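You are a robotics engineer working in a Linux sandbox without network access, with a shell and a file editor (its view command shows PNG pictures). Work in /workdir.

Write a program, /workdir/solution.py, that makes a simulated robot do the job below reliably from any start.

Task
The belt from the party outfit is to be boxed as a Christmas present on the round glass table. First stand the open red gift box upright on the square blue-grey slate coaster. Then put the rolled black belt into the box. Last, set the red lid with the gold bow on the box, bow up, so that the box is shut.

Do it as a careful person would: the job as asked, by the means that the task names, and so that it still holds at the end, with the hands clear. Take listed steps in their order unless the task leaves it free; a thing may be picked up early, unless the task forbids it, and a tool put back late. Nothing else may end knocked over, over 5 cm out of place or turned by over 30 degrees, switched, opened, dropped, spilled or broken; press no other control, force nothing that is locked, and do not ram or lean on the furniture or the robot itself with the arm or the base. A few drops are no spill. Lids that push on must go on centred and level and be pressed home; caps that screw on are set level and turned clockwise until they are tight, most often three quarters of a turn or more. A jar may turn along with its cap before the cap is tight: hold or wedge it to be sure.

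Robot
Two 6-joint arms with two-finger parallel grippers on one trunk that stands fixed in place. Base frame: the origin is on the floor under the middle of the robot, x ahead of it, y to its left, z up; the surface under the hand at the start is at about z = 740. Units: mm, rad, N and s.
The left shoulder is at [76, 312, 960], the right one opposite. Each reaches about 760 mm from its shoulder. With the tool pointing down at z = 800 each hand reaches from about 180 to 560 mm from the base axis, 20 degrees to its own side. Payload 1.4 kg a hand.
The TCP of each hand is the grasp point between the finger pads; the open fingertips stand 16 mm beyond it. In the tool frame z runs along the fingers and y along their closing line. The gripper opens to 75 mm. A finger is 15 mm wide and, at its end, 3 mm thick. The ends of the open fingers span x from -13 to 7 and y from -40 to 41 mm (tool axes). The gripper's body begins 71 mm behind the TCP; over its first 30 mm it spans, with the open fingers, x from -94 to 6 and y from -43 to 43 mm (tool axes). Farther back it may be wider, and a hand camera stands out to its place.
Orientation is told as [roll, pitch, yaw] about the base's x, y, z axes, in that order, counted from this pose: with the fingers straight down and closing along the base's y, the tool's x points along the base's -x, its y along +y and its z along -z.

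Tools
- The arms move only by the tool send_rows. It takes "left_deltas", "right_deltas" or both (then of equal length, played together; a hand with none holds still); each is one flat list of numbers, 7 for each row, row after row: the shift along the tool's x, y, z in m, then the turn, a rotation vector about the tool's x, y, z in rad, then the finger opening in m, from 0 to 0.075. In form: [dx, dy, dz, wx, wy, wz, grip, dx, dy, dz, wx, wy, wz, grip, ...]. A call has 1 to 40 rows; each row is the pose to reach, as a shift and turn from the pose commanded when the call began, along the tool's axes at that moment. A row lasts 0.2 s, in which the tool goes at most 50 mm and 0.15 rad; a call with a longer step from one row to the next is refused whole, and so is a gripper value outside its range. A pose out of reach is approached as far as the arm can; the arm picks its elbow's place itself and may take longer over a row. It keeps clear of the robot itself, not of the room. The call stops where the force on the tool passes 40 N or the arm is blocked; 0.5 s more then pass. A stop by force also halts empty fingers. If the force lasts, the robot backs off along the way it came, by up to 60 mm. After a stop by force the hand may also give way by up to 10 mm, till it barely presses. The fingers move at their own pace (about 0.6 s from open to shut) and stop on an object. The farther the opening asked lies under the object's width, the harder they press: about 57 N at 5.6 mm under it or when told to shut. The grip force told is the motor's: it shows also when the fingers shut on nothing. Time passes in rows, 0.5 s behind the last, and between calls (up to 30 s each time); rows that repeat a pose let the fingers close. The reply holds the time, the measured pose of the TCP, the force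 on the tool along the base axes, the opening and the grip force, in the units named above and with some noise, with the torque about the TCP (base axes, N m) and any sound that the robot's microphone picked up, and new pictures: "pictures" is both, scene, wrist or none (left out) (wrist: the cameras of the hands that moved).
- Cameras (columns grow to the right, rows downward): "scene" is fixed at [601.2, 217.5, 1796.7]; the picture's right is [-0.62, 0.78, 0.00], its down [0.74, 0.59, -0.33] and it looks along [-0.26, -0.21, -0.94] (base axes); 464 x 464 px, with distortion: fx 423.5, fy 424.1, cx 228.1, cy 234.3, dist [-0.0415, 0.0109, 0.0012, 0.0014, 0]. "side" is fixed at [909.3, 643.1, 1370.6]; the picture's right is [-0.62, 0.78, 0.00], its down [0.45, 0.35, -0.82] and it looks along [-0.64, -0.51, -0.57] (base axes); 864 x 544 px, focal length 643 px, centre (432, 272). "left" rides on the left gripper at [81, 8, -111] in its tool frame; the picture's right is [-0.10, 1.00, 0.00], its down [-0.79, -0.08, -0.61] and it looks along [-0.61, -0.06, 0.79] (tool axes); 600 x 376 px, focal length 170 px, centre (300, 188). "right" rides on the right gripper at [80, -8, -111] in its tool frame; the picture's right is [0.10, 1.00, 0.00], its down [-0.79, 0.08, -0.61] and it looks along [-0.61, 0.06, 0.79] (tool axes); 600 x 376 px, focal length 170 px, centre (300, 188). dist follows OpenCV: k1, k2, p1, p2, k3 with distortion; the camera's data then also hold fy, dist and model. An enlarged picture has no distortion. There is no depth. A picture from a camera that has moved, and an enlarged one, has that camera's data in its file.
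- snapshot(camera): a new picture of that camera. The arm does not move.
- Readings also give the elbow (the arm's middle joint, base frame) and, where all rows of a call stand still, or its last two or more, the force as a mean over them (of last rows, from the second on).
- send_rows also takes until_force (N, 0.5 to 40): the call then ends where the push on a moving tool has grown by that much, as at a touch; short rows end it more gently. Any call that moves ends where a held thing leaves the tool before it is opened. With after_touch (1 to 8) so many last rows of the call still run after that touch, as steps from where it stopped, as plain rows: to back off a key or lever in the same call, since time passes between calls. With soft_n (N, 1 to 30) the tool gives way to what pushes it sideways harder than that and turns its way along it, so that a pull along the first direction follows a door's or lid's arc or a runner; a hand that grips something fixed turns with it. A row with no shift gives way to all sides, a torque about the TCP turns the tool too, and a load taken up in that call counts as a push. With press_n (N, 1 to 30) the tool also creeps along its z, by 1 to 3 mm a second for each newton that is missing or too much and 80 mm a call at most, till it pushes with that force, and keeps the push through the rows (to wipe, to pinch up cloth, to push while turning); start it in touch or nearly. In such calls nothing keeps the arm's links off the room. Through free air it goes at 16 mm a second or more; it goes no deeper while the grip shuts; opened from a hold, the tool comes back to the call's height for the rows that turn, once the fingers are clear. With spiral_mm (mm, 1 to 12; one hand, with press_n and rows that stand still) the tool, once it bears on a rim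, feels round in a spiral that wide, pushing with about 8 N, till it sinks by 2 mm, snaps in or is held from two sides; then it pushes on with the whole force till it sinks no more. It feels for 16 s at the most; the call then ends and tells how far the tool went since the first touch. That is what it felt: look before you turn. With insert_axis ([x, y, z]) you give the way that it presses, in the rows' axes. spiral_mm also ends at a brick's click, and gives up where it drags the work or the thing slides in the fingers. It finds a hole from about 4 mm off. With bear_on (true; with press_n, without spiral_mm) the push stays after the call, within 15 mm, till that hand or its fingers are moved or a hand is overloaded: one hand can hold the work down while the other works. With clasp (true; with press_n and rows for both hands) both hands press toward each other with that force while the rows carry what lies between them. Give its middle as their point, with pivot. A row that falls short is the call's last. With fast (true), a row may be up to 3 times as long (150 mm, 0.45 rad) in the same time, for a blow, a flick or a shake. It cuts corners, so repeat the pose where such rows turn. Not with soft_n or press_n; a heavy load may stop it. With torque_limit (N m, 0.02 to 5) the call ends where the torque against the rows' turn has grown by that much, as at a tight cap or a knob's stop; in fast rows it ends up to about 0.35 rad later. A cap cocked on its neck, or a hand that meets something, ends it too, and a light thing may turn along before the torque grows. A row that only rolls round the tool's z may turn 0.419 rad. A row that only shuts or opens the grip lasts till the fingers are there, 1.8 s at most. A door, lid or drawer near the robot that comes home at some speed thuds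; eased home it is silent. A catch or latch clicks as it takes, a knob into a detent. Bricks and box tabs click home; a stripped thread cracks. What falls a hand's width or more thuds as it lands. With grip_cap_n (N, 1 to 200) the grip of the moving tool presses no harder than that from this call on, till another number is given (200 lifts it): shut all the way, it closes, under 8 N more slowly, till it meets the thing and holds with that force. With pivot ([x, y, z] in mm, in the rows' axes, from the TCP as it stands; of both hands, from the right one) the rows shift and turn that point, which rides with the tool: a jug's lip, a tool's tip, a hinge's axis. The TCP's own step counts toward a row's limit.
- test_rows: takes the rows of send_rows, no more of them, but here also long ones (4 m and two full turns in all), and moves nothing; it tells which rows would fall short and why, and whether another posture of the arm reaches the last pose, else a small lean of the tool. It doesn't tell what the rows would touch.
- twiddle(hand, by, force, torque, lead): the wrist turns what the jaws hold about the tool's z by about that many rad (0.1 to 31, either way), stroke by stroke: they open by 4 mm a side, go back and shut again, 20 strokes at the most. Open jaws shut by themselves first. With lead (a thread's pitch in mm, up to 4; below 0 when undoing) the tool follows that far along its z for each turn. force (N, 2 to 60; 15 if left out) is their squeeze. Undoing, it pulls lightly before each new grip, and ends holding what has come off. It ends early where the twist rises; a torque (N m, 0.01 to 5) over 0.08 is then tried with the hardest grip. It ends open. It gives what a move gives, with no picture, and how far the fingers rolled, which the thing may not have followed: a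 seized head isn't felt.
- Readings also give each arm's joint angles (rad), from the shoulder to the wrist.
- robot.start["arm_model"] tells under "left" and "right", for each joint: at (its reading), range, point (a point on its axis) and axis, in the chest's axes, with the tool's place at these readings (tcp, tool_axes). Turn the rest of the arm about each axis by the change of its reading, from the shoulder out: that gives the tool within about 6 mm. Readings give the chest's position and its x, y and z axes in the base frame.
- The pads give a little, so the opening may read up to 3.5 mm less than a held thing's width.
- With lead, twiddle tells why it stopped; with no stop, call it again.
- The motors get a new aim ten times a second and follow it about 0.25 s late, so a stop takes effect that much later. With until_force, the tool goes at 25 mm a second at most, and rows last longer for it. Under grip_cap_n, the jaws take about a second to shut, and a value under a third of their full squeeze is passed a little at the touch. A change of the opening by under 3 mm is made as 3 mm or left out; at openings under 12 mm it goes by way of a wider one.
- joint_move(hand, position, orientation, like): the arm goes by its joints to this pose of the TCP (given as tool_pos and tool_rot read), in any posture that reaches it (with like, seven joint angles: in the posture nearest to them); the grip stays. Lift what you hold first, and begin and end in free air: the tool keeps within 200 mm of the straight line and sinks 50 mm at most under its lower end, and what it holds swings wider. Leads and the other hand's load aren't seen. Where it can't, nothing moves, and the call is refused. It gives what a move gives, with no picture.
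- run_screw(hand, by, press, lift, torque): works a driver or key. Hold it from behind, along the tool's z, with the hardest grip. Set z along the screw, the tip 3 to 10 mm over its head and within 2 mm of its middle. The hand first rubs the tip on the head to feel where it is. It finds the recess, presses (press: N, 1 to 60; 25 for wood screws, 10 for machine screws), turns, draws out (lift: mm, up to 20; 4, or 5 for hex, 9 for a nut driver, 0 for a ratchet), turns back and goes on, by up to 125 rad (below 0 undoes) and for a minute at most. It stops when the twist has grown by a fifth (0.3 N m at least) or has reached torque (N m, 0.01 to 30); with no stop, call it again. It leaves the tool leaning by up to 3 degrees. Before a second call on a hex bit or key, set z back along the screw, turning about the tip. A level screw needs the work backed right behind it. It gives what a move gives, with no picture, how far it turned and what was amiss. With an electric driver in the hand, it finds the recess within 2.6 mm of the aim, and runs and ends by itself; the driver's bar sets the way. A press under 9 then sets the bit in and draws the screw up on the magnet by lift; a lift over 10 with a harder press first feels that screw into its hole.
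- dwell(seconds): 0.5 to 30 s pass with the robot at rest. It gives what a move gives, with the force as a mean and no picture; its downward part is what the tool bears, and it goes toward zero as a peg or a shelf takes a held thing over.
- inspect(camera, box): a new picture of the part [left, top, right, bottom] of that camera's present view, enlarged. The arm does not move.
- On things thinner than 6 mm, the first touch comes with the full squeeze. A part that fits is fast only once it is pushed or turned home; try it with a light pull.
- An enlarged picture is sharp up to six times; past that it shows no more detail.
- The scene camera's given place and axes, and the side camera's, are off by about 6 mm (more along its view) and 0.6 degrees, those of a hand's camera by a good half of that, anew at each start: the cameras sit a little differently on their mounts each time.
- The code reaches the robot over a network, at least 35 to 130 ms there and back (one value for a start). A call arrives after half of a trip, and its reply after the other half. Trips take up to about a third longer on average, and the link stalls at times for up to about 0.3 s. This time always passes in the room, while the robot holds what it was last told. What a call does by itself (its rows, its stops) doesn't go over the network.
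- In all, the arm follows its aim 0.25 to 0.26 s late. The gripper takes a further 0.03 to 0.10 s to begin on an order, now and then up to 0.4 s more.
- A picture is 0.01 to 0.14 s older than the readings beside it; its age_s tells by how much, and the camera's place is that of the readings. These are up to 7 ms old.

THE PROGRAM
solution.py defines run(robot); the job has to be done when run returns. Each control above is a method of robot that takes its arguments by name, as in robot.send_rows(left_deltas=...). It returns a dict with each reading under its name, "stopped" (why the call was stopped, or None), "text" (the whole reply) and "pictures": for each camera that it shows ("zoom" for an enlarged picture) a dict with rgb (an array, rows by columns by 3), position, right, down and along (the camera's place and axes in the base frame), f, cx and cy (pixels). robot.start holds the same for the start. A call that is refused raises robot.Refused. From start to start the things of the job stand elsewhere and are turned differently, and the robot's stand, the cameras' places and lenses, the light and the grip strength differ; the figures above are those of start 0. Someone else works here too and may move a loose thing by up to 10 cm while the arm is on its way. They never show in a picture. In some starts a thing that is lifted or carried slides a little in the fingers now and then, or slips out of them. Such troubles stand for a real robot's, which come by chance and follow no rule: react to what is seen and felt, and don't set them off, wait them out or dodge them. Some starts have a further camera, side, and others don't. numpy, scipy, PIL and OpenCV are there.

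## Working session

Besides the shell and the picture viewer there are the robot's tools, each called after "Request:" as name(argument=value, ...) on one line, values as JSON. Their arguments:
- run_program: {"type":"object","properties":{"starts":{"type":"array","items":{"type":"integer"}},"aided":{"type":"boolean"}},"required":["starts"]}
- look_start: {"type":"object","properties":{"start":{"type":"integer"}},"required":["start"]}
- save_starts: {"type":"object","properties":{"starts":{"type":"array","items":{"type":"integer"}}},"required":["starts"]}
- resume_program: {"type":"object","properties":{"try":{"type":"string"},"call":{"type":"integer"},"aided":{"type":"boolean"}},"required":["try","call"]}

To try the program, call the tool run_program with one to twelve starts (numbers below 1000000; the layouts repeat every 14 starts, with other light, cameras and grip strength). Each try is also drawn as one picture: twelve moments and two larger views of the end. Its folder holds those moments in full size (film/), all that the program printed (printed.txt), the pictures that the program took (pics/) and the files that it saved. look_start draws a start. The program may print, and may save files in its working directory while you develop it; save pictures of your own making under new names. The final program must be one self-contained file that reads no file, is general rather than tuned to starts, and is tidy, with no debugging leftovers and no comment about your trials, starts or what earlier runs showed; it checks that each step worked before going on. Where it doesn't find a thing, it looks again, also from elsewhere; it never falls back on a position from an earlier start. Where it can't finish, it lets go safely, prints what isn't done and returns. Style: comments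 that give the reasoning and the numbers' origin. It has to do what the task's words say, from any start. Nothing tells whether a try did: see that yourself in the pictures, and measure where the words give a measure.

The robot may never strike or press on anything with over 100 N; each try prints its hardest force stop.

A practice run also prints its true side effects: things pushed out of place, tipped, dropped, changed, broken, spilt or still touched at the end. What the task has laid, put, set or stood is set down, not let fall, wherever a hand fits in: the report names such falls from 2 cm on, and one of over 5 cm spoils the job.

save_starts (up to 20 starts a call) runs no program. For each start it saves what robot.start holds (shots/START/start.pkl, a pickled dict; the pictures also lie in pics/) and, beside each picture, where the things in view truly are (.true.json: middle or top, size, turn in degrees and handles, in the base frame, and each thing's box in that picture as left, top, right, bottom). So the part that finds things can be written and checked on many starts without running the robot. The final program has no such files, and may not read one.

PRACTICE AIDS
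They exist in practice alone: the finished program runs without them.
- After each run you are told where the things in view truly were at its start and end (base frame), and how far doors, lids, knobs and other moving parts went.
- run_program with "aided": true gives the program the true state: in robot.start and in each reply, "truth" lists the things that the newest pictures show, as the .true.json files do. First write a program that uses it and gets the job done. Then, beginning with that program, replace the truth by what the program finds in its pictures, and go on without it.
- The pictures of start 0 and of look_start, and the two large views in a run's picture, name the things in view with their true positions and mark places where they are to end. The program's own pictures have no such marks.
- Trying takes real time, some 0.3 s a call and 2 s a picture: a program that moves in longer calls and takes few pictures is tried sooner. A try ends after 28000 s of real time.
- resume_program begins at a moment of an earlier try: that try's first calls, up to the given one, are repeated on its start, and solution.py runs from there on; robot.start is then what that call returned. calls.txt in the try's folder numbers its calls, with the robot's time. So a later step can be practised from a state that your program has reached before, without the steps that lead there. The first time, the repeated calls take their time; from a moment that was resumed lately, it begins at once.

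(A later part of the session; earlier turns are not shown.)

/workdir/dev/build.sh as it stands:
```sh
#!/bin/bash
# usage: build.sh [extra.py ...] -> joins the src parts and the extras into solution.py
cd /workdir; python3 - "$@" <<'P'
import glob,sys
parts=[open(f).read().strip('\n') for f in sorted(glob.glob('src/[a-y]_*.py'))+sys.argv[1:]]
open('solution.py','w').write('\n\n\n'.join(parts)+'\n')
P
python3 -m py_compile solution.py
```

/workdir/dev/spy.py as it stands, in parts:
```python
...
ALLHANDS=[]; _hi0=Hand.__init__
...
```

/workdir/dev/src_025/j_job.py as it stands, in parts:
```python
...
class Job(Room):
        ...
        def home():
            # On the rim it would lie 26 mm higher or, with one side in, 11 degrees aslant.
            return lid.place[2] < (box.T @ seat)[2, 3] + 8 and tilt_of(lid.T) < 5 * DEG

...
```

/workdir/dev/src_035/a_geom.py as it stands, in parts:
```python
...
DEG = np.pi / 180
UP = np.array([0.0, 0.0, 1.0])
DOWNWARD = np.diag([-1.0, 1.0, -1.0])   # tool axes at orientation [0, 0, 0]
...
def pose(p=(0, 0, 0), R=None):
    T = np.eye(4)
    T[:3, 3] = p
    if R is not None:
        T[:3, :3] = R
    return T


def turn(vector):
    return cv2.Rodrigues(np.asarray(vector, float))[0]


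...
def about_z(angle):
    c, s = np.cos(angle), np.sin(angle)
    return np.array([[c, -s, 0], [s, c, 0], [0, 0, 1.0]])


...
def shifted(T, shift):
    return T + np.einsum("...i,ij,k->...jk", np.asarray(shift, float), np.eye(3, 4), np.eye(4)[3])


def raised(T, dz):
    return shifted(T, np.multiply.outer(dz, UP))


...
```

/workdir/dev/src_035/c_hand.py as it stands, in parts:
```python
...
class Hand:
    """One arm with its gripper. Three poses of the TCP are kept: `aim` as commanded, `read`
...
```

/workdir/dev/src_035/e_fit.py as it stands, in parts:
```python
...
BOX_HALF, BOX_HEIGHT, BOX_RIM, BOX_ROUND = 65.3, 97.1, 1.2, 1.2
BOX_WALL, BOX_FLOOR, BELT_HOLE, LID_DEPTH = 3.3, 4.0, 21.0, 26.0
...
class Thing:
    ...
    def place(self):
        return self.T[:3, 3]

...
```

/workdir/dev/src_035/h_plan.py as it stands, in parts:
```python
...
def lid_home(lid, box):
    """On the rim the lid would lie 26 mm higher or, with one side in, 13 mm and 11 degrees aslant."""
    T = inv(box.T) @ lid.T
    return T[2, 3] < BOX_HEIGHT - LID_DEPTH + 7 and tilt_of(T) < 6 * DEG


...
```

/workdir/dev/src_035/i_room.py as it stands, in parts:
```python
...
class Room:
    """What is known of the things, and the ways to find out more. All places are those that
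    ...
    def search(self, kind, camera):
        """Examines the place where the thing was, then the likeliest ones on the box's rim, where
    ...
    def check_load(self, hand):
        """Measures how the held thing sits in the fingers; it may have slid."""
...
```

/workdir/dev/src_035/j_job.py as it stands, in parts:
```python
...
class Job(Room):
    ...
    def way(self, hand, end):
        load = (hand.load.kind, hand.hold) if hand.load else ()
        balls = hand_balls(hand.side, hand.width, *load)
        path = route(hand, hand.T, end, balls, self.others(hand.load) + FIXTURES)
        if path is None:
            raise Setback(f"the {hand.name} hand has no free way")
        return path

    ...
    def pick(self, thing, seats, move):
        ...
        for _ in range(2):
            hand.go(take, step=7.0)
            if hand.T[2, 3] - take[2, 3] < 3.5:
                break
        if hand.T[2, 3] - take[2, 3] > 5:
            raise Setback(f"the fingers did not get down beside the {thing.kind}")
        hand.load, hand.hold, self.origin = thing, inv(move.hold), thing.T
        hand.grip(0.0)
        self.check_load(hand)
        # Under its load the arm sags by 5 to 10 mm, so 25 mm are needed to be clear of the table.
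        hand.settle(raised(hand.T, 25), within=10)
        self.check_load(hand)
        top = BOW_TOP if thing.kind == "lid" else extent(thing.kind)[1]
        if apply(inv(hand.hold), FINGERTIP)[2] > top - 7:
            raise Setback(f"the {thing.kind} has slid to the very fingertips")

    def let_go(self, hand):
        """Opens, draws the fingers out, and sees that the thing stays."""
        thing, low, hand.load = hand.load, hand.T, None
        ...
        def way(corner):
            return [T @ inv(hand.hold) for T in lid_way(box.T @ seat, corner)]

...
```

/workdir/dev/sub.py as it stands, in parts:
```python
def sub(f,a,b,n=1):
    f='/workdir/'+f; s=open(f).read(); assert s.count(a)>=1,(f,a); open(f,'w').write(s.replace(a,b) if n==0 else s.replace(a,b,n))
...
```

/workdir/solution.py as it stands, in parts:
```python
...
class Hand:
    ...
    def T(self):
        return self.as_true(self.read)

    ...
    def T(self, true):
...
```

View /workdir/view/z.png

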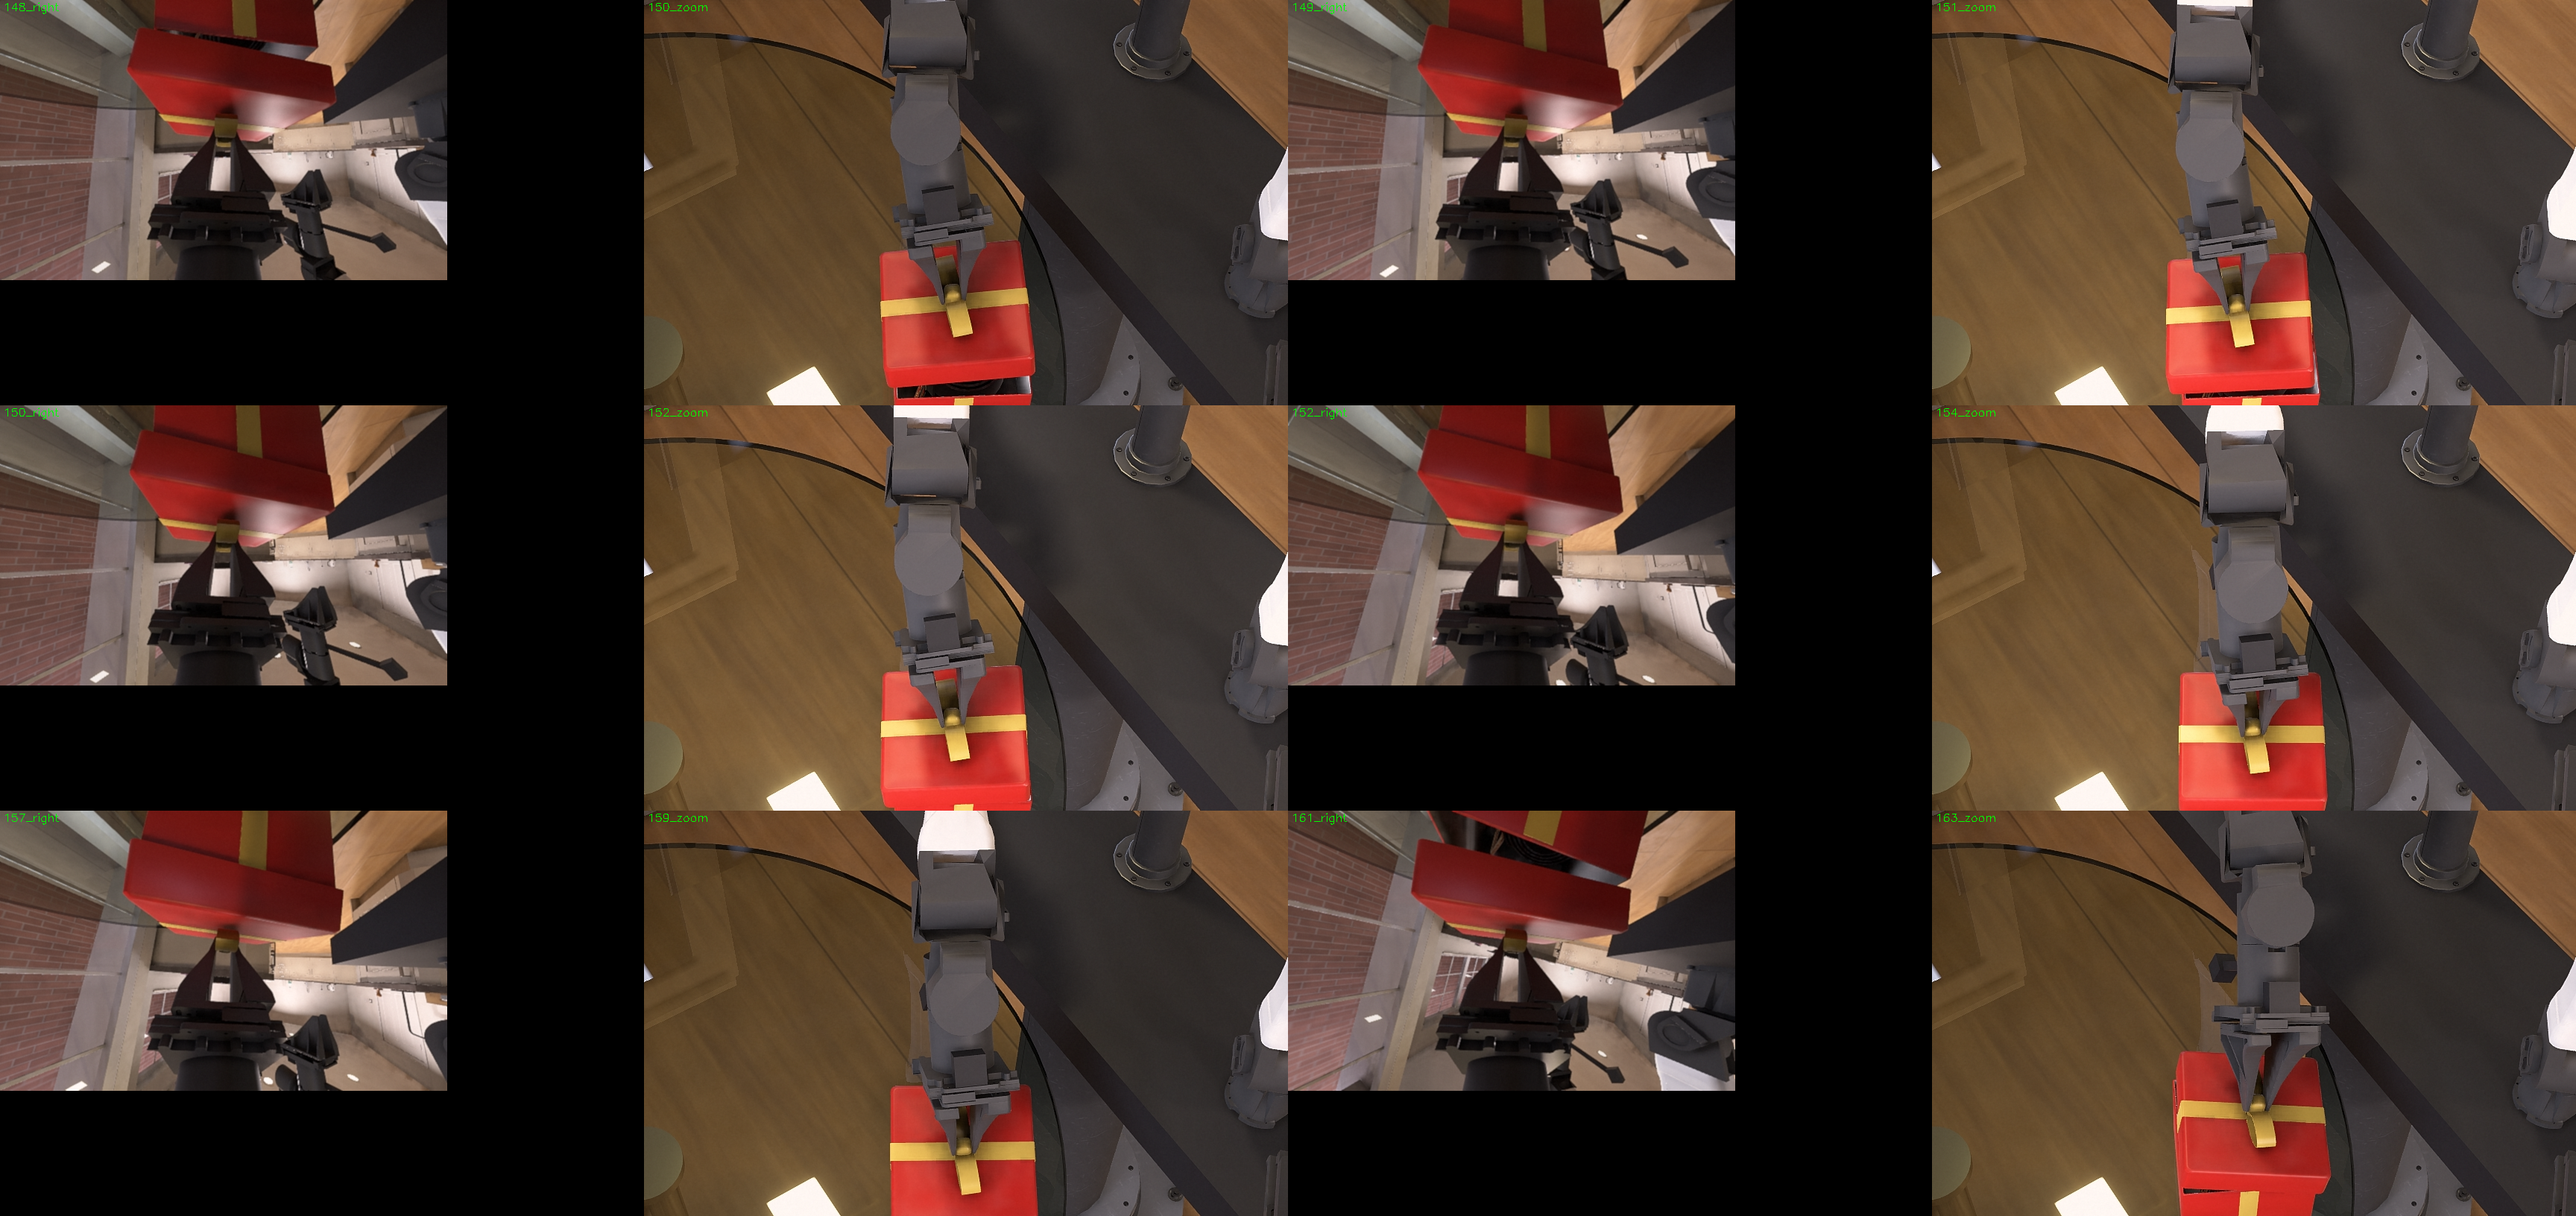

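```bash
cd /workdir && ls runs | cut -d_ -f1 | uniq -c | tr '\n' ' '; echo; grep -n -A22 "watch_load" runs/036_start88/log.txt | tail -32 | cut -c1-230; echo; grep -c . runs/036_start78/log.txt; tail -45 runs/036_start78/log.txt | cut -c1-230
```

```text
      1 003       1 004       1 005      12 006       1 007       3 008       1 009       1 010       1 011       2 012      12 013       2 014       2 015       2 016       3 017       1 018       1 019       1 020       6 021       1 022      12 023       2 024      12 025       2 026       4 027       1 028      12 029      10 030       1 031       2 032      12 033      12 034      12 035       2 036       1 037       1 038       1 039       1 040       1 041       1 042       1 043       1 044       1 045       1 046 
--
122:112 watch_load r dE [ 5.5 -3.1 -5.7] 0.7 E [ 6.2  3.8 -5.8] [ 0.7  0.3 -2.7] | lid:32of32/121of166 box:13of13/44of50
123-      load [347.3 170.5 872.9] y60.7 t9.4 true [347.0, 163.0, 899.0] y61.0 t8 foot 860.0 | box [340.1 184.4 744. ] y-30.2 t0.0 true [339.0, 180.0, 793.0] y150.0 t0 foot 744.0 | rel [ 13.1  -8.4 128.9] y91.0 t9.3
124-113 go r err [-0.6 -1.5 -0.5] 0.3 F[-0.7 -2.7  0.8]
125-114 go r err [-1.1 -2.4 -3.6] 0.9 F[-3.2 -4.4 -0.7]
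126-115 go r err [ 1.5 -1.1  1.4] 0.2 F[ 2.   2.6 -0.8]
127-116 go r err [-0.2  0.5  0.6] 0.1 F[ 0.6 -0.3  0.9]
128:118 watch_load r dE [0.2 0.7 0.4] 0.5 E [ 6.4  4.5 -5.3] [ 1.   0.8 -2.9] | lid:33of37/122of167 box:46of46/42of48
129-      load [342.5 176.2 868.4] y59.7 t8.4 true [342.0, 168.0, 895.0] y60.0 t7 foot 857.0 | box [339.7 184.4 744. ] y-29.9 t0.0 true [339.0, 180.0, 793.0] y150.0 t0 foot 744.0 | rel [  6.4  -5.7 124.4] y89.7 t8.4
130-119 go r err [-1.2 -1.9 -4.3] 0.9 F[ 3.3  6.8 -0.2]
131-120 go r err [-1.8 -1.7 -4.9] 0.8 F[ 2.6  4.  -1. ]
132-121 go r err [ 0.5 -0.2 -0.1] 0.4 F[ 2.9  4.6 -2.7]
133:123 watch_load r dE [-2.8  1.2 -0.9] 0.4 E [ 3.6  5.7 -6.2] [ 1.3  0.5 -3. ] | lid:31of31/118of165 box:48of48/30of40
134-      load [340.  176.4 866.6] y60.2 t8.8 true [339.0, 168.0, 893.0] y60.0 t8 foot 854.0 | box [339.8 184.3 744.1] y-29.9 t0.1 true [339.0, 180.0, 793.0] y150.0 t0 foot 744.0 | rel [  4.1  -6.8 122.6] y90.1 t8.8
135-124 go r err [-1.6  0.1  0.1] 0.4 F[-0.7 -0.3  0.7]
136-125 go r err [-0.5 -2.5 -2.3] 0.3 F[-2.6 -7.  -1. ]
137-126 go r err [-0.8 -3.9 -2.7] 0.8 F[-3.2 -6.9 -0.6]
138-127 go r err [-1.  -3.6 -2.2] 0.8 F[ 0.4 -0.8  2. ]
139-128 go r err [0.1 1.1 2.1] 0.1 F[0.7 0.3 4. ]
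140-129 check_load d [-0.4 -0.5  0.2] [0.1 0.2 0.3] w15.2 | lid:95of128 box:8of17 [339.7 186.8 814.4] y60.4 t0.2 true [339.0, 183.0, 842.0] y60.0 t1 foot 815.0
141-130 grip r to 50.0 w50.1 z863.8
142-131 go r err [-0.3 -1.2 -7.1] 0.6 F[-0.4  0.7 -1.6]
143-132 track True lid [339.7 185.7 815.2] y60.1 t0.6 true [340.0, 182.0, 841.0] y60.0 t0 foot 815.0 | lid:119of147 box:5of5
144-133 go r err [0.7 0.2 1.2] 0.2 F[ 0.9  1.6 -2. ]
145-134 go r err [1.6 0.4 1.3] 0.5 F[ 2.8 -0.8  1.9]
146-135 examine lid scene [340.9 186.6 816. ] y59.8 t1.4 | 0.96 of 114
147-135 find lid [340.9 186.6 816. ] y59.8 t1.4 true [340.0, 182.0, 841.0] y60.0 t0 foot 815.0
148-136 go r err [ 0.3 -2.   0. ] 0.4 F[-3.  -4.2 -2.3]
149-138 sight r dE [ 1.  -2.3  2.3] 0.4 E [ 5.   3.2 -3. ] [ 1.6  1.  -3.1] | lid:86of118/96of121 box:57of62/57of62
150-138 look_at_lid rel [ 0.3 -1.3 72. ] y90.1 t0.3 | lid:86of118/96of121 box:57of62/57of62 true [340.0, 182.0, 841.0] y60.0 t0 foot 815.0
151-139 go r err [ 2.6 -0.2  0.5] 0.5 F[ 3.7 -3.9  2.9]
152-Done: the belt is in the shut box, which stands on the coaster.

174
121 go r err [-1.7 -2.6 -3.7] 1.1 F[ 3.3  3.9 -0.7]
122 go r err [ 0.3 -1.7 -1.5] 0.5 F[-3.1 -3.5 -1.6]
123 go r err [-0.9 -0.2 -2.3] 0.4 F[-2.5 -2.1  2.5]
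125 watch_load r dE [-1.6 -0.1  1.4] 1.1 E [5.4 7.9 5.6] [ 2.  -3.1 -3.7] | lid:72of80/97of132 box:59of64/55of59
      load [396.4 238.7 866.7] y58.3 t8.6 true [385.0, 231.0, 893.0] y-122.0 t8 foot 853.0 | box [396.1 247.9 744. ] y-31.6 t0.1 true [383.0, 244.0, 793.0] y-121.0 t0 foot 744.0 | rel [  5.2  -7.6 122.7] y89.9 t8.6
126 go r err [-0.7 -1.1 -1. ] 0.4 F[-3.1 -3.   1. ]
127 go r err [-0.2  0.7 -0.7] 0.3 F[-3.7 -3.9 -0.5]
129 watch_load r dE [-2.6  1.2  0.3] 0.2 E [2.9 9.1 5.8] [ 1.9 -3.3 -3.8] | lid:76of81/96of132 box:61of66/57of59
      load [395.2 240.9 867.1] y58.9 t9.1 true [384.0, 233.0, 893.0] y-121.0 t9 foot 853.0 | box [396. 248. 744.] y-31.6 t0.1 true [383.0, 244.0, 793.0] y-121.0 t0 foot 744.0 | rel [  3.1  -6.4 123.2] y90.4 t9.1
130 go r err [-0.7 -0.5 -1.8] 0.5 F[-0.3  0.   1.7]
131 go r err [ 0.8 -3.5 -2.9] 0.4 F[-3.  -5.5  1.2]
132 go r err [ 0.3 -0.4 -0.9] 0.3 F[-2.4 -5.   0.3]
133 go r err [ 0.1 -1.1 -0.2] 0.2 F[-1.9 -3.1  2.8]
134 go r err [1.3 1.6 7.4] 0.9 F[-0.2  0.8  2.4]
135 check_load d [-2.4  0.3  5. ] [-0.1  0.1  0.4] w14.6 | lid:39of43 box:8of11 [396.  250.2 824.6] y58.7 t1.0 true [385.0, 246.0, 846.0] y-121.0 t4 foot 815.0
136 go r err [ 0.8 -2.1 -9.5] 1.8 F[ 2.6  3.1 -1.4]
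137 check_load d [-0.4 -0.3 -0.8] [ 0.1  0.3 -0.8] w14.6 | lid:74of80 box:19of58 [387.  241.8 866.7] y57.5 t7.6 true [375.0, 237.0, 887.0] y-122.0 t6 foot 854.0
139 watch_load r dE [ 4.3 -1.5 -1.7] 0.7 E [6.1 7.2 5. ] [ 1.9 -2.8 -3.1] | lid:81of102/73of80 box:98of108/48of55
      load [390.6 239.6 860.8] y58.3 t5.8 true [375.0, 237.0, 887.0] y-122.0 t6 foot 854.0 | box [393.6 243.9 744. ] y-31.1 t0.1 true [381.0, 240.0, 793.0] y-121.0 t0 foot 744.0 | rel [ -0.2  -5.1 116.8] y89.3 t5.7
140 go r err [-0.4 -3.9 -5.3] 1.1 F[ 3.9  6.2 -2.3]
141 go r err [-1.4 -2.2 -5. ] 0.8 F[-2.5 -3.9  2. ]
142 go r err [0.1 0.5 1.1] 0.1 F[-1.7 -3.6 -0.1]
144 watch_load r dE [ 1.2  0.6 -0.5] 1.5 E [6.7 6.8 5.3] [ 1.1 -1.5 -2.9] | lid:92of109/69of80 box:106of116/58of66
      load [384.9 241.9 868.7] y59.1 t8.7 true [368.0, 237.0, 895.0] y-120.0 t9 foot 854.0 | box [393.6 243.9 744. ] y-31.1 t0.1 true [381.0, 240.0, 793.0] y-121.0 t0 foot 744.0 | rel [ -6.2  -6.  124.8] y90.2 t8.6
145 go r err [-0.   0.1 -0.4] 0.4 F[2.1 1.2 0.7]
147 watch_load r dE [-0.7 -0.5  0.8] 1.1 E [6.  6.3 6.1] [ 1.5 -2.5 -3.1] | lid:94of108/70of79 box:109of116/56of69
      load [384.3 241.6 867.5] y59.0 t9.3 true [367.0, 237.0, 893.0] y-121.0 t9 foot 852.0 | box [393.6 243.9 744. ] y-31.1 t0.2 true [381.0, 240.0, 793.0] y-121.0 t0 foot 744.0 | rel [ -6.6  -6.5 123.6] y90.0 t9.2
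148 go r err [-0.8 -2.3 -3.7] 0.7 F[0.8 2.3 1.9]
149 go r err [-1.  -0.6 -2.2] 0.6 F[-2.  -3.4  0.9]
150 go r err [-2.7 -1.7 -3.5] 0.4 F[-2.9 -4.2  0.7]
151 go r err [-1.1 -0.1 -2.5] 0.8 F[-4.3 -4.9  1. ]
152 go r err [1.1 1.3 3.2] 0.5 F[ 0.7 -0.2  3. ]
153 check_load d [-0.2 -0.3  0.1] [0.  0.8 0.3] w14.6 | lid:30of41 box:2of9 [396.7 245.7 815.5] y59.5 t0.2 true [383.0, 242.0, 842.0] y-120.0 t1 foot 815.0
154 grip r to 50.0 w49.6 z877.1
155 go r err [-0.2 -0.8 -6.1] 0.5 F[ 2.6  3.3 -3.6]
156 track True lid [395.9 245.2 815.6] y59.2 t0.3 true [383.0, 242.0, 841.0] y-120.0 t0 foot 815.0 | lid:114of133
157 go r err [-0.4 -0.   1. ] 0.2 F[ 1.1  1.1 -2.7]
158 go r err [-1.4  2.   1.8] 0.4 F[ 1.6 -1.6  0.1]
159 examine lid scene [395.7 246.3 814.6] y59.1 t1.5 | 0.96 of 114
159 find lid [395.7 246.3 814.6] y59.1 t1.5 true [383.0, 242.0, 841.0] y-120.0 t0 foot 815.0
160 go r err [ 0.9 -2.5  1.1] 0.3 F[-4.4 -8.4 -1.1]
162 sight r dE [-1.7  1.5 -0.8] 1.4 E [ 7.1 12.3 -0.8] [ 1.9 -3.2 -2.2] | lid:100of121/101of122 box:64of64/64of64
162 look_at_lid rel [ 0.4 -0.  71. ] y89.6 t0.3 | lid:100of121/101of122 box:64of64/64of64 true [383.0, 242.0, 841.0] y-120.0 t0 foot 815.0
163 go r err [ 1.3 -0.2  0.7] 0.5 F[ 1.6  0.3 -0.3]
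Done: the belt is in the shut box, which stands on the coaster.
```

```bash
cd /workdir && cat > dev/lidstat.py <<'E'
import sys,glob,re
for run in sys.argv[1:]:
    for d in sorted(glob.glob(f'/workdir/runs/{run}_start*')):
        try: L=open(d+'/log.txt').read().split('\n')
        except FileNotFoundError: continue
        for i,l in enumerate(L):
            if '| rel' in l and 'load' in l:
                j=i+1; gos=[]
                while j<len(L) and (' go ' in L[j] or '!!' in L[j]): gos.append(L[j]); j+=1
                if j<len(L) and 'check_load' in L[j]:
                    e=[re.search(r'err \[(.*?)\] (\S+) F\[(.*?)\]',g) for g in gos if ' go ' in g]
                    z=' '.join(f"{float(m[1].split()[2]):5.1f}" for m in e); F=' '.join(f"{sum(float(x)**2 for x in m[3].split()[:2])**.5:4.1f}" for m in e)
                    m=re.search(r'check_load d (\[.*?\]) (\[.*?\]).*\[.*? (\S+) ?\] y\S+ (t\S+) true \[.*, (.*?)\] y\S+ (t\d+)',L[j])
                    print(d[-11:],'z',z,'| Fxy',F,'Fz',e[-1][3].split()[2],'|',m.groups()[1:] if m else L[j][:80],'->',L[j+1][4:14])
E
python3 dev/lidstat.py 023 025 029 030 033 036
```

```text
023_start10 z  -2.8  -4.5   1.3   1.1 | Fxy  0.5  4.7  5.2  1.3 Fz 3.5 | ('[-0.2 -0.1  0.2]', '813.2', 't0.2', '842.0', 't0') -> grip r to 
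023_start11 z  -0.5  -0.3   5.7   2.2 | Fxy  6.1  6.0  3.8  3.1 Fz 3.9 | ('[ 0.1  0.1 -0.1]', '814.4', 't0.8', '842.0', 't1') -> grip r to 
023_start12 z  -2.3   0.1   1.3   2.0 | Fxy  0.6  3.8  1.1  2.6 Fz 4.6 | ('[-0.2 -0.2  0.3]', '814.', 't0.3', '841.0', 't0') -> grip l to 
023_start13 z  -0.4  -3.9  -0.8   0.3 | Fxy  0.7  6.0  7.5  2.4 Fz 1.9 | ('[-0.2  0.2  0.6]', '812.4', 't0.2', '841.0', 't0') -> grip r to 
023_start14 z   0.4  -1.6  -1.6   2.6 | Fxy  0.7  6.7  6.1  6.3 Fz 2.3 | ('[-0.1  0.  -0. ]', '814.6', 't0.3', '842.0', 't1') -> grip r to 
023_start15 z  -0.1  -2.4   0.9   2.2 | Fxy  4.7  6.9  4.9  0.5 Fz 0. | ('[ 0.1 -0.2 -0.1]', '814.3', 't0.1', '842.0', 't1') -> grip r to 
023_start16 z  -1.3  -3.1   0.1   3.7 | Fxy  1.2  6.0  4.7  2.2 Fz 3.4 | ('[ 0.  -0.1 -0.6]', '816.1', 't0.6', '842.0', 't0') -> grip r to 
/023_start3 z  -2.0  -1.1  -0.2   2.2 | Fxy  3.7  3.0  1.7  1.3 Fz 3.3 | ('[-0.  -0.1 -0.1]', '814.1', 't0.3', '842.0', 't1') -> grip r to 
/023_start5 z   1.1  -1.1   7.0   1.5 | Fxy  0.5  5.7  9.8  1.7 Fz 1.6 | ('[-0.2  1.3  0.2]', '812.9', 't0.9', '843.0', 't1') -> grip r to 
/023_start7 z   1.1  -1.3  -2.2   5.7 | Fxy  0.8  2.4  5.7  2.8 Fz 2.1 | ('[-0.1  0.3  0.1]', '817.8', 't0.4', '842.0', 't1') -> grip r to 
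/023_start8 z  -4.0  -4.3  -4.0   2.9 | Fxy  0.7  3.2  3.2  2.1 Fz 8.7 | ('[-0.5  0.5 -0.2]', '815.1', 't0.6', '841.0', 't0') -> grip l to 
/023_start9 z  -0.2  -3.0  -1.9   1.9 | Fxy  1.1 10.9 12.6  1.1 Fz 2.4 | ('[-0.1  0.  -0.1]', '814.1', 't0.9', '843.0', 't2') -> grip r to 
025_start17 z  -1.0  -4.1  -0.5   0.9 | Fxy  1.1  4.4  4.7  0.5 Fz 2.5 | ('[-0.   0.1 -0.8]', '812.9', 't0.1', '842.0', 't0') -> grip l to 
025_start19 z  -3.5  -1.4  -0.7   1.8 | Fxy  1.8  5.7  5.4  1.0 Fz 3.6 | ('[-0.2  0.2 -0.3]', '813.3', 't0.8', '842.0', 't1') -> grip r to 
025_start20 z  -0.2  -2.5  -0.8   6.9 | Fxy  0.9  3.4  4.3  2.1 Fz 5.4 | ('[-0.5  0.1  0.4]', '819.1', 't0.5', '841.0', 't0') -> grip r to 
025_start21 z  -1.5  -0.1   0.6   0.8 | Fxy  0.5  6.2  4.5  1.5 Fz 4.8 | ('[-0.   0.5  0.3]', '813.2', 't0.5', '841.0', 't0') -> grip l to 
025_start22 z  -5.2  -5.8   8.1  22.8 | Fxy  1.7  5.8  8.5  7.1 Fz 7. | ('[0.3 0.5 0.3]', '835.6', 't3.2', '864.0', 't3') -> go r err [
025_start22 z  -4.2  -5.8  -7.5  -1.2 | Fxy  0.9  6.3  7.9  4.3 Fz 1.7 | ('[ 0.4 -0.4 -0.1]', '812.2', 't0.6', '843.0', 't1') -> grip r to 
025_start23 z  -0.9  -0.1   0.4   1.8 | Fxy  0.8  5.6  3.1  1.6 Fz 6.6 | ('[ 0.  -0.3 -0.2]', '813.7', 't0.4', '841.0', 't0') -> grip l to 
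025_start24 z   2.4  -4.5   1.1   3.9 | Fxy  2.3  6.3  2.5  2.3 Fz 3.1 | ('[0.4 0.2 0.2]', '816.6', 't0.8', '842.0', 't1') -> grip r to 
025_start25 z  -1.4   0.4  -1.4   1.9 | Fxy  0.6  3.3  4.1  3.3 Fz 6.9 | ('[-0.1 -0.3 -0.1]', '814.2', 't0.4', '841.0', 't0') -> grip l to 
025_start26 z   1.1  -2.3  -2.4   3.2 | Fxy  1.3  5.5 12.0  0.5 Fz 2.6 | ('[-0.2 -0.1  0. ]', '815.3', 't0.3', '843.0', 't1') -> grip r to 
025_start27 z   0.9  -3.1   7.9   1.5 | Fxy  0.6  5.9  8.8  2.5 Fz 3.5 | ('[0.4 1.  0.1]', '813.9', 't0.6', '842.0', 't1') -> grip r to 
025_start28 z   0.5  -2.7  -1.5   3.3 | Fxy  0.2  7.9  7.7  2.4 Fz 2.6 | ('[ 0.1 -0.2  0.1]', '815.5', 't0.4', '842.0', 't0') -> grip r to 
025_start29 z  -1.8  -2.5  -2.0   5.0 | Fxy  0.5  3.8  4.7  1.6 Fz 3.9 | ('[0.4 0.7 3.6]', '816.6', 't1.1', '842.0', 't1') -> grip r to 
029_start35 z  -3.7  -2.7  -0.4  -1.6   4.0 | Fxy  3.2  4.8  3.8  1.4  1.0 Fz 2.1 | ('[0.1 0.2 0.3]', '816.1', 't0.4', '843.0', 't1') -> grip r to 
029_start36 z  -0.6  -4.9  -3.1  -6.5   3.2 | Fxy  0.7  5.8 11.7  3.5  5.5 Fz 1.1 | ('[0.1 0.3 0.5]', '815.4', 't0.0', '841.0', 't0') -> grip r to 
029_start37 z  -0.1  -1.6  -1.5   0.1   1.0 | Fxy  0.5  3.0  4.0  1.9  0.9 Fz 3.5 | ('[-0.  -0.1 -0. ]', '812.9', 't0.4', '842.0', 't1') -> grip l to 
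029_start39 z  -0.4  -4.5  -2.8  -5.1   3.9 | Fxy  1.6  6.2  6.5  7.6  5.8 Fz 2. | ('[ 0.1 -0.   0. ]', '816.', 't0.5', '843.0', 't2') -> grip r to 
029_start40 z   0.3  -3.5  -2.3  -0.5   2.3 | Fxy  0.1  5.0  8.2  1.3  2.0 Fz 4.6 | ('[-0.  -0.1 -0. ]', '814.5', 't0.3', '841.0', 't0') -> grip r to 
029_start41 z  -1.3  -3.8  -2.9  -3.5   2.7 | Fxy  0.7  6.3  2.8  1.3  7.9 Fz 0.6 | ('[-0.  -0.1  0.1]', '815.', 't0.4', '843.0', 't2') -> grip r to 
029_start42 z   1.2  -1.8  -1.1  -2.8   3.7 | Fxy  2.8  7.6  5.8  1.2  4.5 Fz 0.1 | ('[-0.  -0.  -0.1]', '815.8', 't0.3', '841.0', 't0') -> grip r to 
029_start43 z  -0.0  -2.4   2.7  -2.6   4.8 | Fxy  0.4  4.0  1.6  1.1  2.6 Fz 4.3 | ('[-0.1 -0.1  0.1]', '817.4', 't1.3', '841.0', 't0') -> grip l to 
029_start44 z  -0.4  -2.9   1.1   1.0   2.8 | Fxy  2.0  6.0  4.8  1.8  3.8 Fz 1.7 | ('[-0.   0.1 -0. ]', '814.9', 't0.3', '841.0', 't0') -> grip r to 
029_start45 z  -1.3  -1.4   0.4   0.1   1.8 | Fxy  1.8  4.1  5.1  1.3  4.6 Fz 1.8 | ('[ 0.2  0.1 -0.3]', '814.2', 't0.8', '841.0', 't0') -> grip l to 
029_start46 z   1.4  -2.4  -1.4  -3.3   3.5 | Fxy  2.5  9.3  7.2  1.5  7.8 Fz 1.6 | ('[-0.1 -0.   0.2]', '815.8', 't0.6', '841.0', 't0') -> grip r to 
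029_start47 z  -0.7  -4.3  -1.6  -2.1   2.8 | Fxy  2.8  3.0 10.3  2.1  2.4 Fz 3.2 | ('[-0.   0.2 -0.3]', '815.', 't0.4', '842.0', 't1') -> grip r to 
030_start50 z  -1.4  -3.0  -3.3  -1.8   1.8 | Fxy  3.0  2.4  3.9  1.2  1.4 Fz 4.8 | ('[-0.1  0.3  0.1]', '813.8', 't0.6', '841.0', 't0') -> grip l to 
030_start52 z  -0.3  -1.4   1.1  -0.5   0.8 | Fxy  0.4  4.0  4.0  0.9  3.2 Fz 4.3 | ('[0.1 0.3 0.3]', '812.8', 't0.5', '841.0', 't0') -> grip l to 
030_start54 z   2.6  -2.6  -1.5  -3.7   1.5 | Fxy  2.6  5.9 10.2  2.9  0.5 Fz 1.6 | ('[ 0.4  0.1 -0.4]', '813.8', 't0.2', '841.0', 't0') -> grip r to 
033_start59 z   0.9  -2.2  -1.3  -1.2   1.2 | Fxy  1.9  3.4  5.0  4.8  5.3 Fz 1. | ('[ 0.2 -0.4  0.7]', '813.5', 't0.4', '842.0', 't0') -> grip l to 
033_start61 z  -1.1  -3.8  -1.7  -3.5   2.5 | Fxy  0.4  3.0  8.0  1.2  1.9 Fz 4.2 | ('[ 0.1  0.1 -0. ]', '814.6', 't0.6', '841.0', 't0') -> grip r to 
033_start62 z  -0.6  -3.4  -2.4  -1.1   3.6 | Fxy  0.6  7.4  5.0  2.0  1.6 Fz 5.5 | ('[ 0.1 -0.2  0.3]', '815.7', 't0.2', '841.0', 't0') -> grip r to 
033_start63 z  -0.6   0.4   1.2   0.9   3.1 | Fxy  0.9  3.6  4.0  1.5  4.2 Fz 5.4 | ('[-0.3  0.1 -0.3]', '815.2', 't0.6', '841.0', 't0') -> grip l to 
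033_start64 z  -2.1  -2.9  -2.8  -1.9   2.3 | Fxy  3.8  9.3  7.3  0.5  3.3 Fz 3.5 | ('[0.2 0.1 0.5]', '814.3', 't0.0', '842.0', 't1') -> grip r to 
033_start65 z   0.1  -2.3  -0.3   0.7   0.9 | Fxy  0.1  4.0  4.9  1.6  0.9 Fz 2.5 | ('[-0.2 -0.7  0.4]', '812.6', 't0.7', '842.0', 't1') -> grip l to 
033_start66 z  -0.5  -3.3   1.9  -0.2   2.5 | Fxy  2.3  4.8  5.5  1.6  5.5 Fz 3.6 | ('[-0.   0.5 -1.2]', '815.2', 't0.8', '842.0', 't1') -> grip r to 
033_start67 z   1.0  -1.2  -3.2  -3.5   1.7 | Fxy  1.6  7.6  8.3  1.0  4.1 Fz 0.5 | ('[ 0.1 -0.3 -0.2]', '813.8', 't0.4', '841.0', 't0') -> grip r to 
033_start68 z  -1.5  -4.2  -3.0  -1.5   2.0 | Fxy  0.7  5.0  7.6  1.0  5.4 Fz 1. | ('[-0.2  0.1 -0.3]', '814.1', 't0.3', '841.0', 't0') -> grip r to 
033_start69 z   0.2  -3.0  -1.5   0.8   2.9 | Fxy  4.4 11.2  2.8  0.5  8.8 Fz 2.5 | ('[-0.1  0.1  0. ]', '815.1', 't0.3', '841.0', 't0') -> grip r to 
033_start70 z   0.8  -2.6  -2.7  -3.8   3.6 | Fxy  0.6  6.8  7.5  1.1 10.9 Fz 0.7 | ('[ 0.1 -0.1  0.1]', '815.8', 't0.4', '842.0', 't0') -> grip r to 
033_start71 z  -2.3  -2.6  -1.4  -2.6   3.1 | Fxy  1.2  1.1  5.3  0.2  0.6 Fz 2. | ('[-0.1 -0.2  0.1]', '815.6', 't0.5', '841.0', 't0') -> grip r to 
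036_start78 z  -1.8  -2.9  -0.9  -0.2   7.4 | Fxy  0.3  6.3  5.5  3.6  0.8 Fz 2.4 | ('[-0.1  0.1  0.4]', '824.6', 't1.0', '846.0', 't4') -> go r err [
036_start78 z  -3.7  -2.2  -3.5  -2.5   3.2 | Fxy  2.4  3.9  5.1  6.5  0.7 Fz 3. | ('[0.  0.8 0.3]', '815.5', 't0.2', '842.0', 't1') -> grip r to 
036_start88 z   0.1  -2.3  -2.7  -2.2   2.1 | Fxy  0.8  7.5  7.6  0.9  0.8 Fz 4. | ('[0.1 0.2 0.3]', '814.4', 't0.2', '842.0', 't1') -> grip r to 
```

```bash
cd /workdir && cat > dev/probe88.py <<'E'
def run(robot):
    def show(tag):
        r=robot.snapshot(camera='side')
        print(tag,[(t['name'][-3:],t['centre'],t['yaw'],t['tilt']) for t in r.get('truth') or [] if t['name'] in('gift box','gift box lid') and 'centre' in t])
    r=robot.dwell(seconds=0.5)
    R=Rotation.from_euler('xyz',r['right_tool_rot']).as_matrix()@DOWNWARD
    def go(shift,turnv=(0,0,0),n=6,grip=0.0):
        rows=[[*(R.T@np.array(shift)*s/1000),*(np.array(turnv)*s),grip] for s in np.linspace(0,1,n+1)[1:]]
        r=robot.send_rows(right_deltas=np.ravel(rows).tolist()); print('  ',r['right_tool_pos'],r['right_ft_force'],r['stopped'])
    show('before')
    if MODE=='press':
        for k in range(3): go([0,0,-6]); show('press')
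    if MODE=='level':
        go([0,0,-6],(0,SIGN*0.09,0)); show('level5'); go([0,0,-4],(0,SIGN*0.08,0)); show('level10')
    if MODE=='lift':
        go([0,0,45],n=10); show('lift')
    if MODE=='open':
        go([0,0,0],n=6,grip=0.05); show('open'); go([0,0,45],n=10,grip=0.05); show('up')
E
mk(){ { cat src/a_geom.py; echo "MODE='$1'; SIGN=$2"; cat dev/probe88.py; } > solution.py; }; mk press 1
```

```text
(no output)
```

Request:
resume_program(try="035_start88", call=129, aided=true)

```text
start 88: the program ran to its end; ended at 170 s after 8 calls; force stops 0; side effects: gift box lid is still touched; belt does not stay where it was left; picture: runs/047_start88/film.png
truly, at the start (base frame, mm): gift box middle [500.0, 133.0, 788.0], turned -152.0 degrees; slate coaster middle [339.0, 179.0, 742.0], turned 36.0 degrees; rolled belt middle [319.0, -250.0, 759.0], turned -101.0 degrees; gift box top [500.0, 133.0, 744.0], turned -152.0 degrees; gift box lid middle [554.0, -98.0, 766.0], turned 101.0 degrees
truly, at the end (base frame, mm): gift box middle [344.0, 193.0, 795.0], turned 148.0 degrees; slate coaster middle [339.0, 179.0, 742.0], turned 36.0 degrees; gift box lid middle [346.0, 197.0, 847.0], turned 58.0 degrees
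before [('box', [339.0, 187.0, 794.0], 148.0, 1), ('lid', [342.0, 190.0, 851.0], 58.0, 10)]
   [339.5, 186.6, 876.1] [0.1, 1.8, 6.8] None
press [('box', [340.0, 188.0, 794.0], 148.0, 1), ('lid', [343.0, 191.0, 850.0], 58.0, 9)]
   [339.6, 188.0, 875.1] [-0.3, -1.2, 9.8] None
press [('box', [341.0, 189.0, 793.0], 148.0, 1), ('lid', [343.0, 192.0, 850.0], 58.0, 8)]
   [341.4, 190.7, 872.5] [-1.3, -0.2, 7.5] None
press [('box', [344.0, 193.0, 795.0], 148.0, 3), ('lid', [346.0, 197.0, 847.0], 58.0, 6)]
```

```bash
cd /workdir && mk(){ { cat src/a_geom.py; echo "MODE='$1'; SIGN=$2"; cat dev/probe88.py; } > solution.py; }; mk level -1
```

```text
(no output)
```

Request:
resume_program(try="035_start88", call=129, aided=true)

```text
start 88: the program ran to its end; ended at 168 s after 6 calls; force stops 0; side effects: gift box lid is still touched; picture: runs/048_start88/film.png
truly, at the start (base frame, mm): gift box middle [500.0, 133.0, 788.0], turned -152.0 degrees; slate coaster middle [339.0, 179.0, 742.0], turned 36.0 degrees; rolled belt middle [319.0, -250.0, 759.0], turned -101.0 degrees; gift box top [500.0, 133.0, 744.0], turned -152.0 degrees; gift box lid middle [554.0, -98.0, 766.0], turned 101.0 degrees
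truly, at the end (base frame, mm): gift box middle [344.0, 194.0, 793.0], turned 148.0 degrees; slate coaster middle [339.0, 179.0, 742.0], turned 36.0 degrees; gift box lid middle [344.0, 195.0, 841.0], turned 58.0 degrees
before [('box', [339.0, 187.0, 794.0], 148.0, 1), ('lid', [342.0, 190.0, 851.0], 58.0, 10)]
   [341.5, 189.8, 868.7] [2.2, 5.3, 4.0] None
level5 [('box', [344.0, 194.0, 795.0], 148.0, 3), ('lid', [346.0, 197.0, 843.0], 58.0, 3)]
   [339.2, 187.3, 866.2] [1.3, 1.9, 6.7] None
level10 [('box', [344.0, 194.0, 793.0], 148.0, 0), ('lid', [344.0, 195.0, 841.0], 58.0, 0)]
```

```bash
cd /workdir && mk(){ { cat src/a_geom.py; echo "MODE='$1'; SIGN=$2"; cat dev/probe88.py; } > solution.py; }; mk lift 1
```

```text
(no output)
```

Request:
resume_program(try="035_start88", call=129, aided=true)

```text
start 88: the program ran to its end; ended at 167 s after 4 calls; force stops 0; side effects: gift box lid is still touched; picture: runs/049_start88/film.png
truly, at the start (base frame, mm): gift box middle [500.0, 133.0, 788.0], turned -152.0 degrees; slate coaster middle [339.0, 179.0, 742.0], turned 36.0 degrees; rolled belt middle [319.0, -250.0, 759.0], turned -101.0 degrees; gift box top [500.0, 133.0, 744.0], turned -152.0 degrees; gift box lid middle [554.0, -98.0, 766.0], turned 101.0 degrees
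truly, at the end (base frame, mm): gift box middle [329.0, 165.0, 800.0], turned 148.0 degrees; slate coaster middle [339.0, 179.0, 742.0], turned 36.0 degrees; gift box top [326.0, 160.0, 756.0], turned 148.0 degrees; gift box lid middle [334.0, 173.0, 857.0], turned 58.0 degrees
before [('box', [339.0, 187.0, 794.0], 148.0, 1), ('lid', [342.0, 190.0, 851.0], 58.0, 10)]
   [331.4, 170.9, 884.9] [-4.5, -5.7, -3.6] None
lift [('box', [329.0, 165.0, 800.0], 148.0, 6), ('lid', [334.0, 173.0, 857.0], 58.0, 15)]
```

```bash
cd /workdir && mk(){ { cat src/a_geom.py; echo "MODE='$1'; SIGN=$2"; cat dev/probe88.py; } > solution.py; }; mk open 1
```

```text
(no output)
```

Request:
resume_program(try="035_start88", call=129, aided=true)

```text
start 88: the program ran to its end; ended at 169 s after 6 calls; force stops 0; side effects: none; picture: runs/050_start88/film.png
truly, at the start (base frame, mm): gift box middle [500.0, 133.0, 788.0], turned -152.0 degrees; slate coaster middle [339.0, 179.0, 742.0], turned 36.0 degrees; rolled belt middle [319.0, -250.0, 759.0], turned -101.0 degrees; gift box top [500.0, 133.0, 744.0], turned -152.0 degrees; gift box lid middle [554.0, -98.0, 766.0], turned 101.0 degrees
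truly, at the end (base frame, mm): gift box middle [339.0, 186.0, 793.0], turned 148.0 degrees; gift box lid middle [341.0, 189.0, 851.0], turned 58.0 degrees
before [('box', [339.0, 187.0, 794.0], 148.0, 1), ('lid', [342.0, 190.0, 851.0], 58.0, 10)]
   [338.2, 184.2, 873.1] [-1.3, -2.5, 4.3] None
open [('box', [339.0, 186.0, 793.0], 148.0, 0), ('lid', [341.0, 189.0, 851.0], 58.0, 8)]
   [333.1, 174.3, 885.6] [-1.6, -4.8, -1.2] None
up [('box', [339.0, 186.0, 793.0], 148.0, 0), ('lid', [341.0, 189.0, 851.0], 58.0, 8)]
```

```bash
cd /workdir && cp dev/final_035.py solution.py
```

```text
(no output)
```

```bash
cd /workdir && python3 - <<'E'
exec(open('dev/sub.py').read())
f='src/j_job.py'
s=open(f).read()
a='''            self.check_load(hand)
            if lid_home(lid, box):
                return self.let_go(hand)
'''
b='''            self.check_load(hand)
            # Part way down (8 mm are more than a fit's error) the lid may stick like a drawer.
            # Pulled, it would take the box along; levelled as it now sits in the fingers, it goes home.
            if not lid_home(lid, box) and lid.place[2] < box.place[2] + BOX_HEIGHT - 8:
                hand.go(way(corner)[-1], step=4.0)
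                self.check_load(hand)
            if lid_home(lid, box):
                return self.let_go(hand)
            hand.go(raised(hand.T, LID_DEPTH), step=7.0)
'''
assert s.count(a)==1
open(f,'w').write(s.replace(a,b))
E
cat > dev/t5.py <<'E'
# first lid descent spoiled: 'wedge' (far side driven down) or 'rim' (far side lands on the rim)
FL={'force':True,'down':False}
_lw=lid_way
def lid_way(seat,corner):
    W=list(_lw(seat,corner))
    if not FL['force']: return W
    sides=[seat[:3,:3]@about_z(corner*np.pi/2+k*np.pi/2)[:,0] for k in (0,1)]
    H=[h for h in ALLHANDS if h.load][0]
    n=max(sides,key=lambda s:abs(s@H.T[:3,0])) if FL['mode']!='wedge2' else min(sides,key=lambda s:abs(s@H.T[:3,0]))
    def tl(deg,dz,dn=0): return shifted(pose(seat[:3,3],turn(deg*DEG*np.cross(UP,n)))@pose(-seat[:3,3])@seat,(LID_DEPTH+dz)*UP+dn*n)
    if FL['mode'].startswith('wedge'): return W[:4]+[tl(-8,-13,-2),tl(-13,-17,-1)]
    return [W[0]]+[shifted(T,13*n*(k>0)+2*n) for k,T in enumerate(W[1:3])]+[tl(3,-6,6),tl(6,-14,6),tl(6,-22,6)]
_go=Hand.go
def _g(s,*a,**k):
    if k.get('step')==4.0: FL['down']=True
    return _go(s,*a,**k)
Hand.go=_g
_cl=Room.check_load
def _c(s,h):
    if FL['down'] and FL['force']: FL['force']=False; print('   !! forced',FL['mode'])
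    return _cl(s,h)
Room.check_load=_c
_run0=run
def run(robot):
    FL['mode']=['wedge','rim','wedge2'][int(abs(robot.start['right_tool_pos'][0]*10))%3]
    _run0(robot)
E
dev/build.sh dev/spy.py dev/t5.py dev/m1.py
```

```text
(no output)
```

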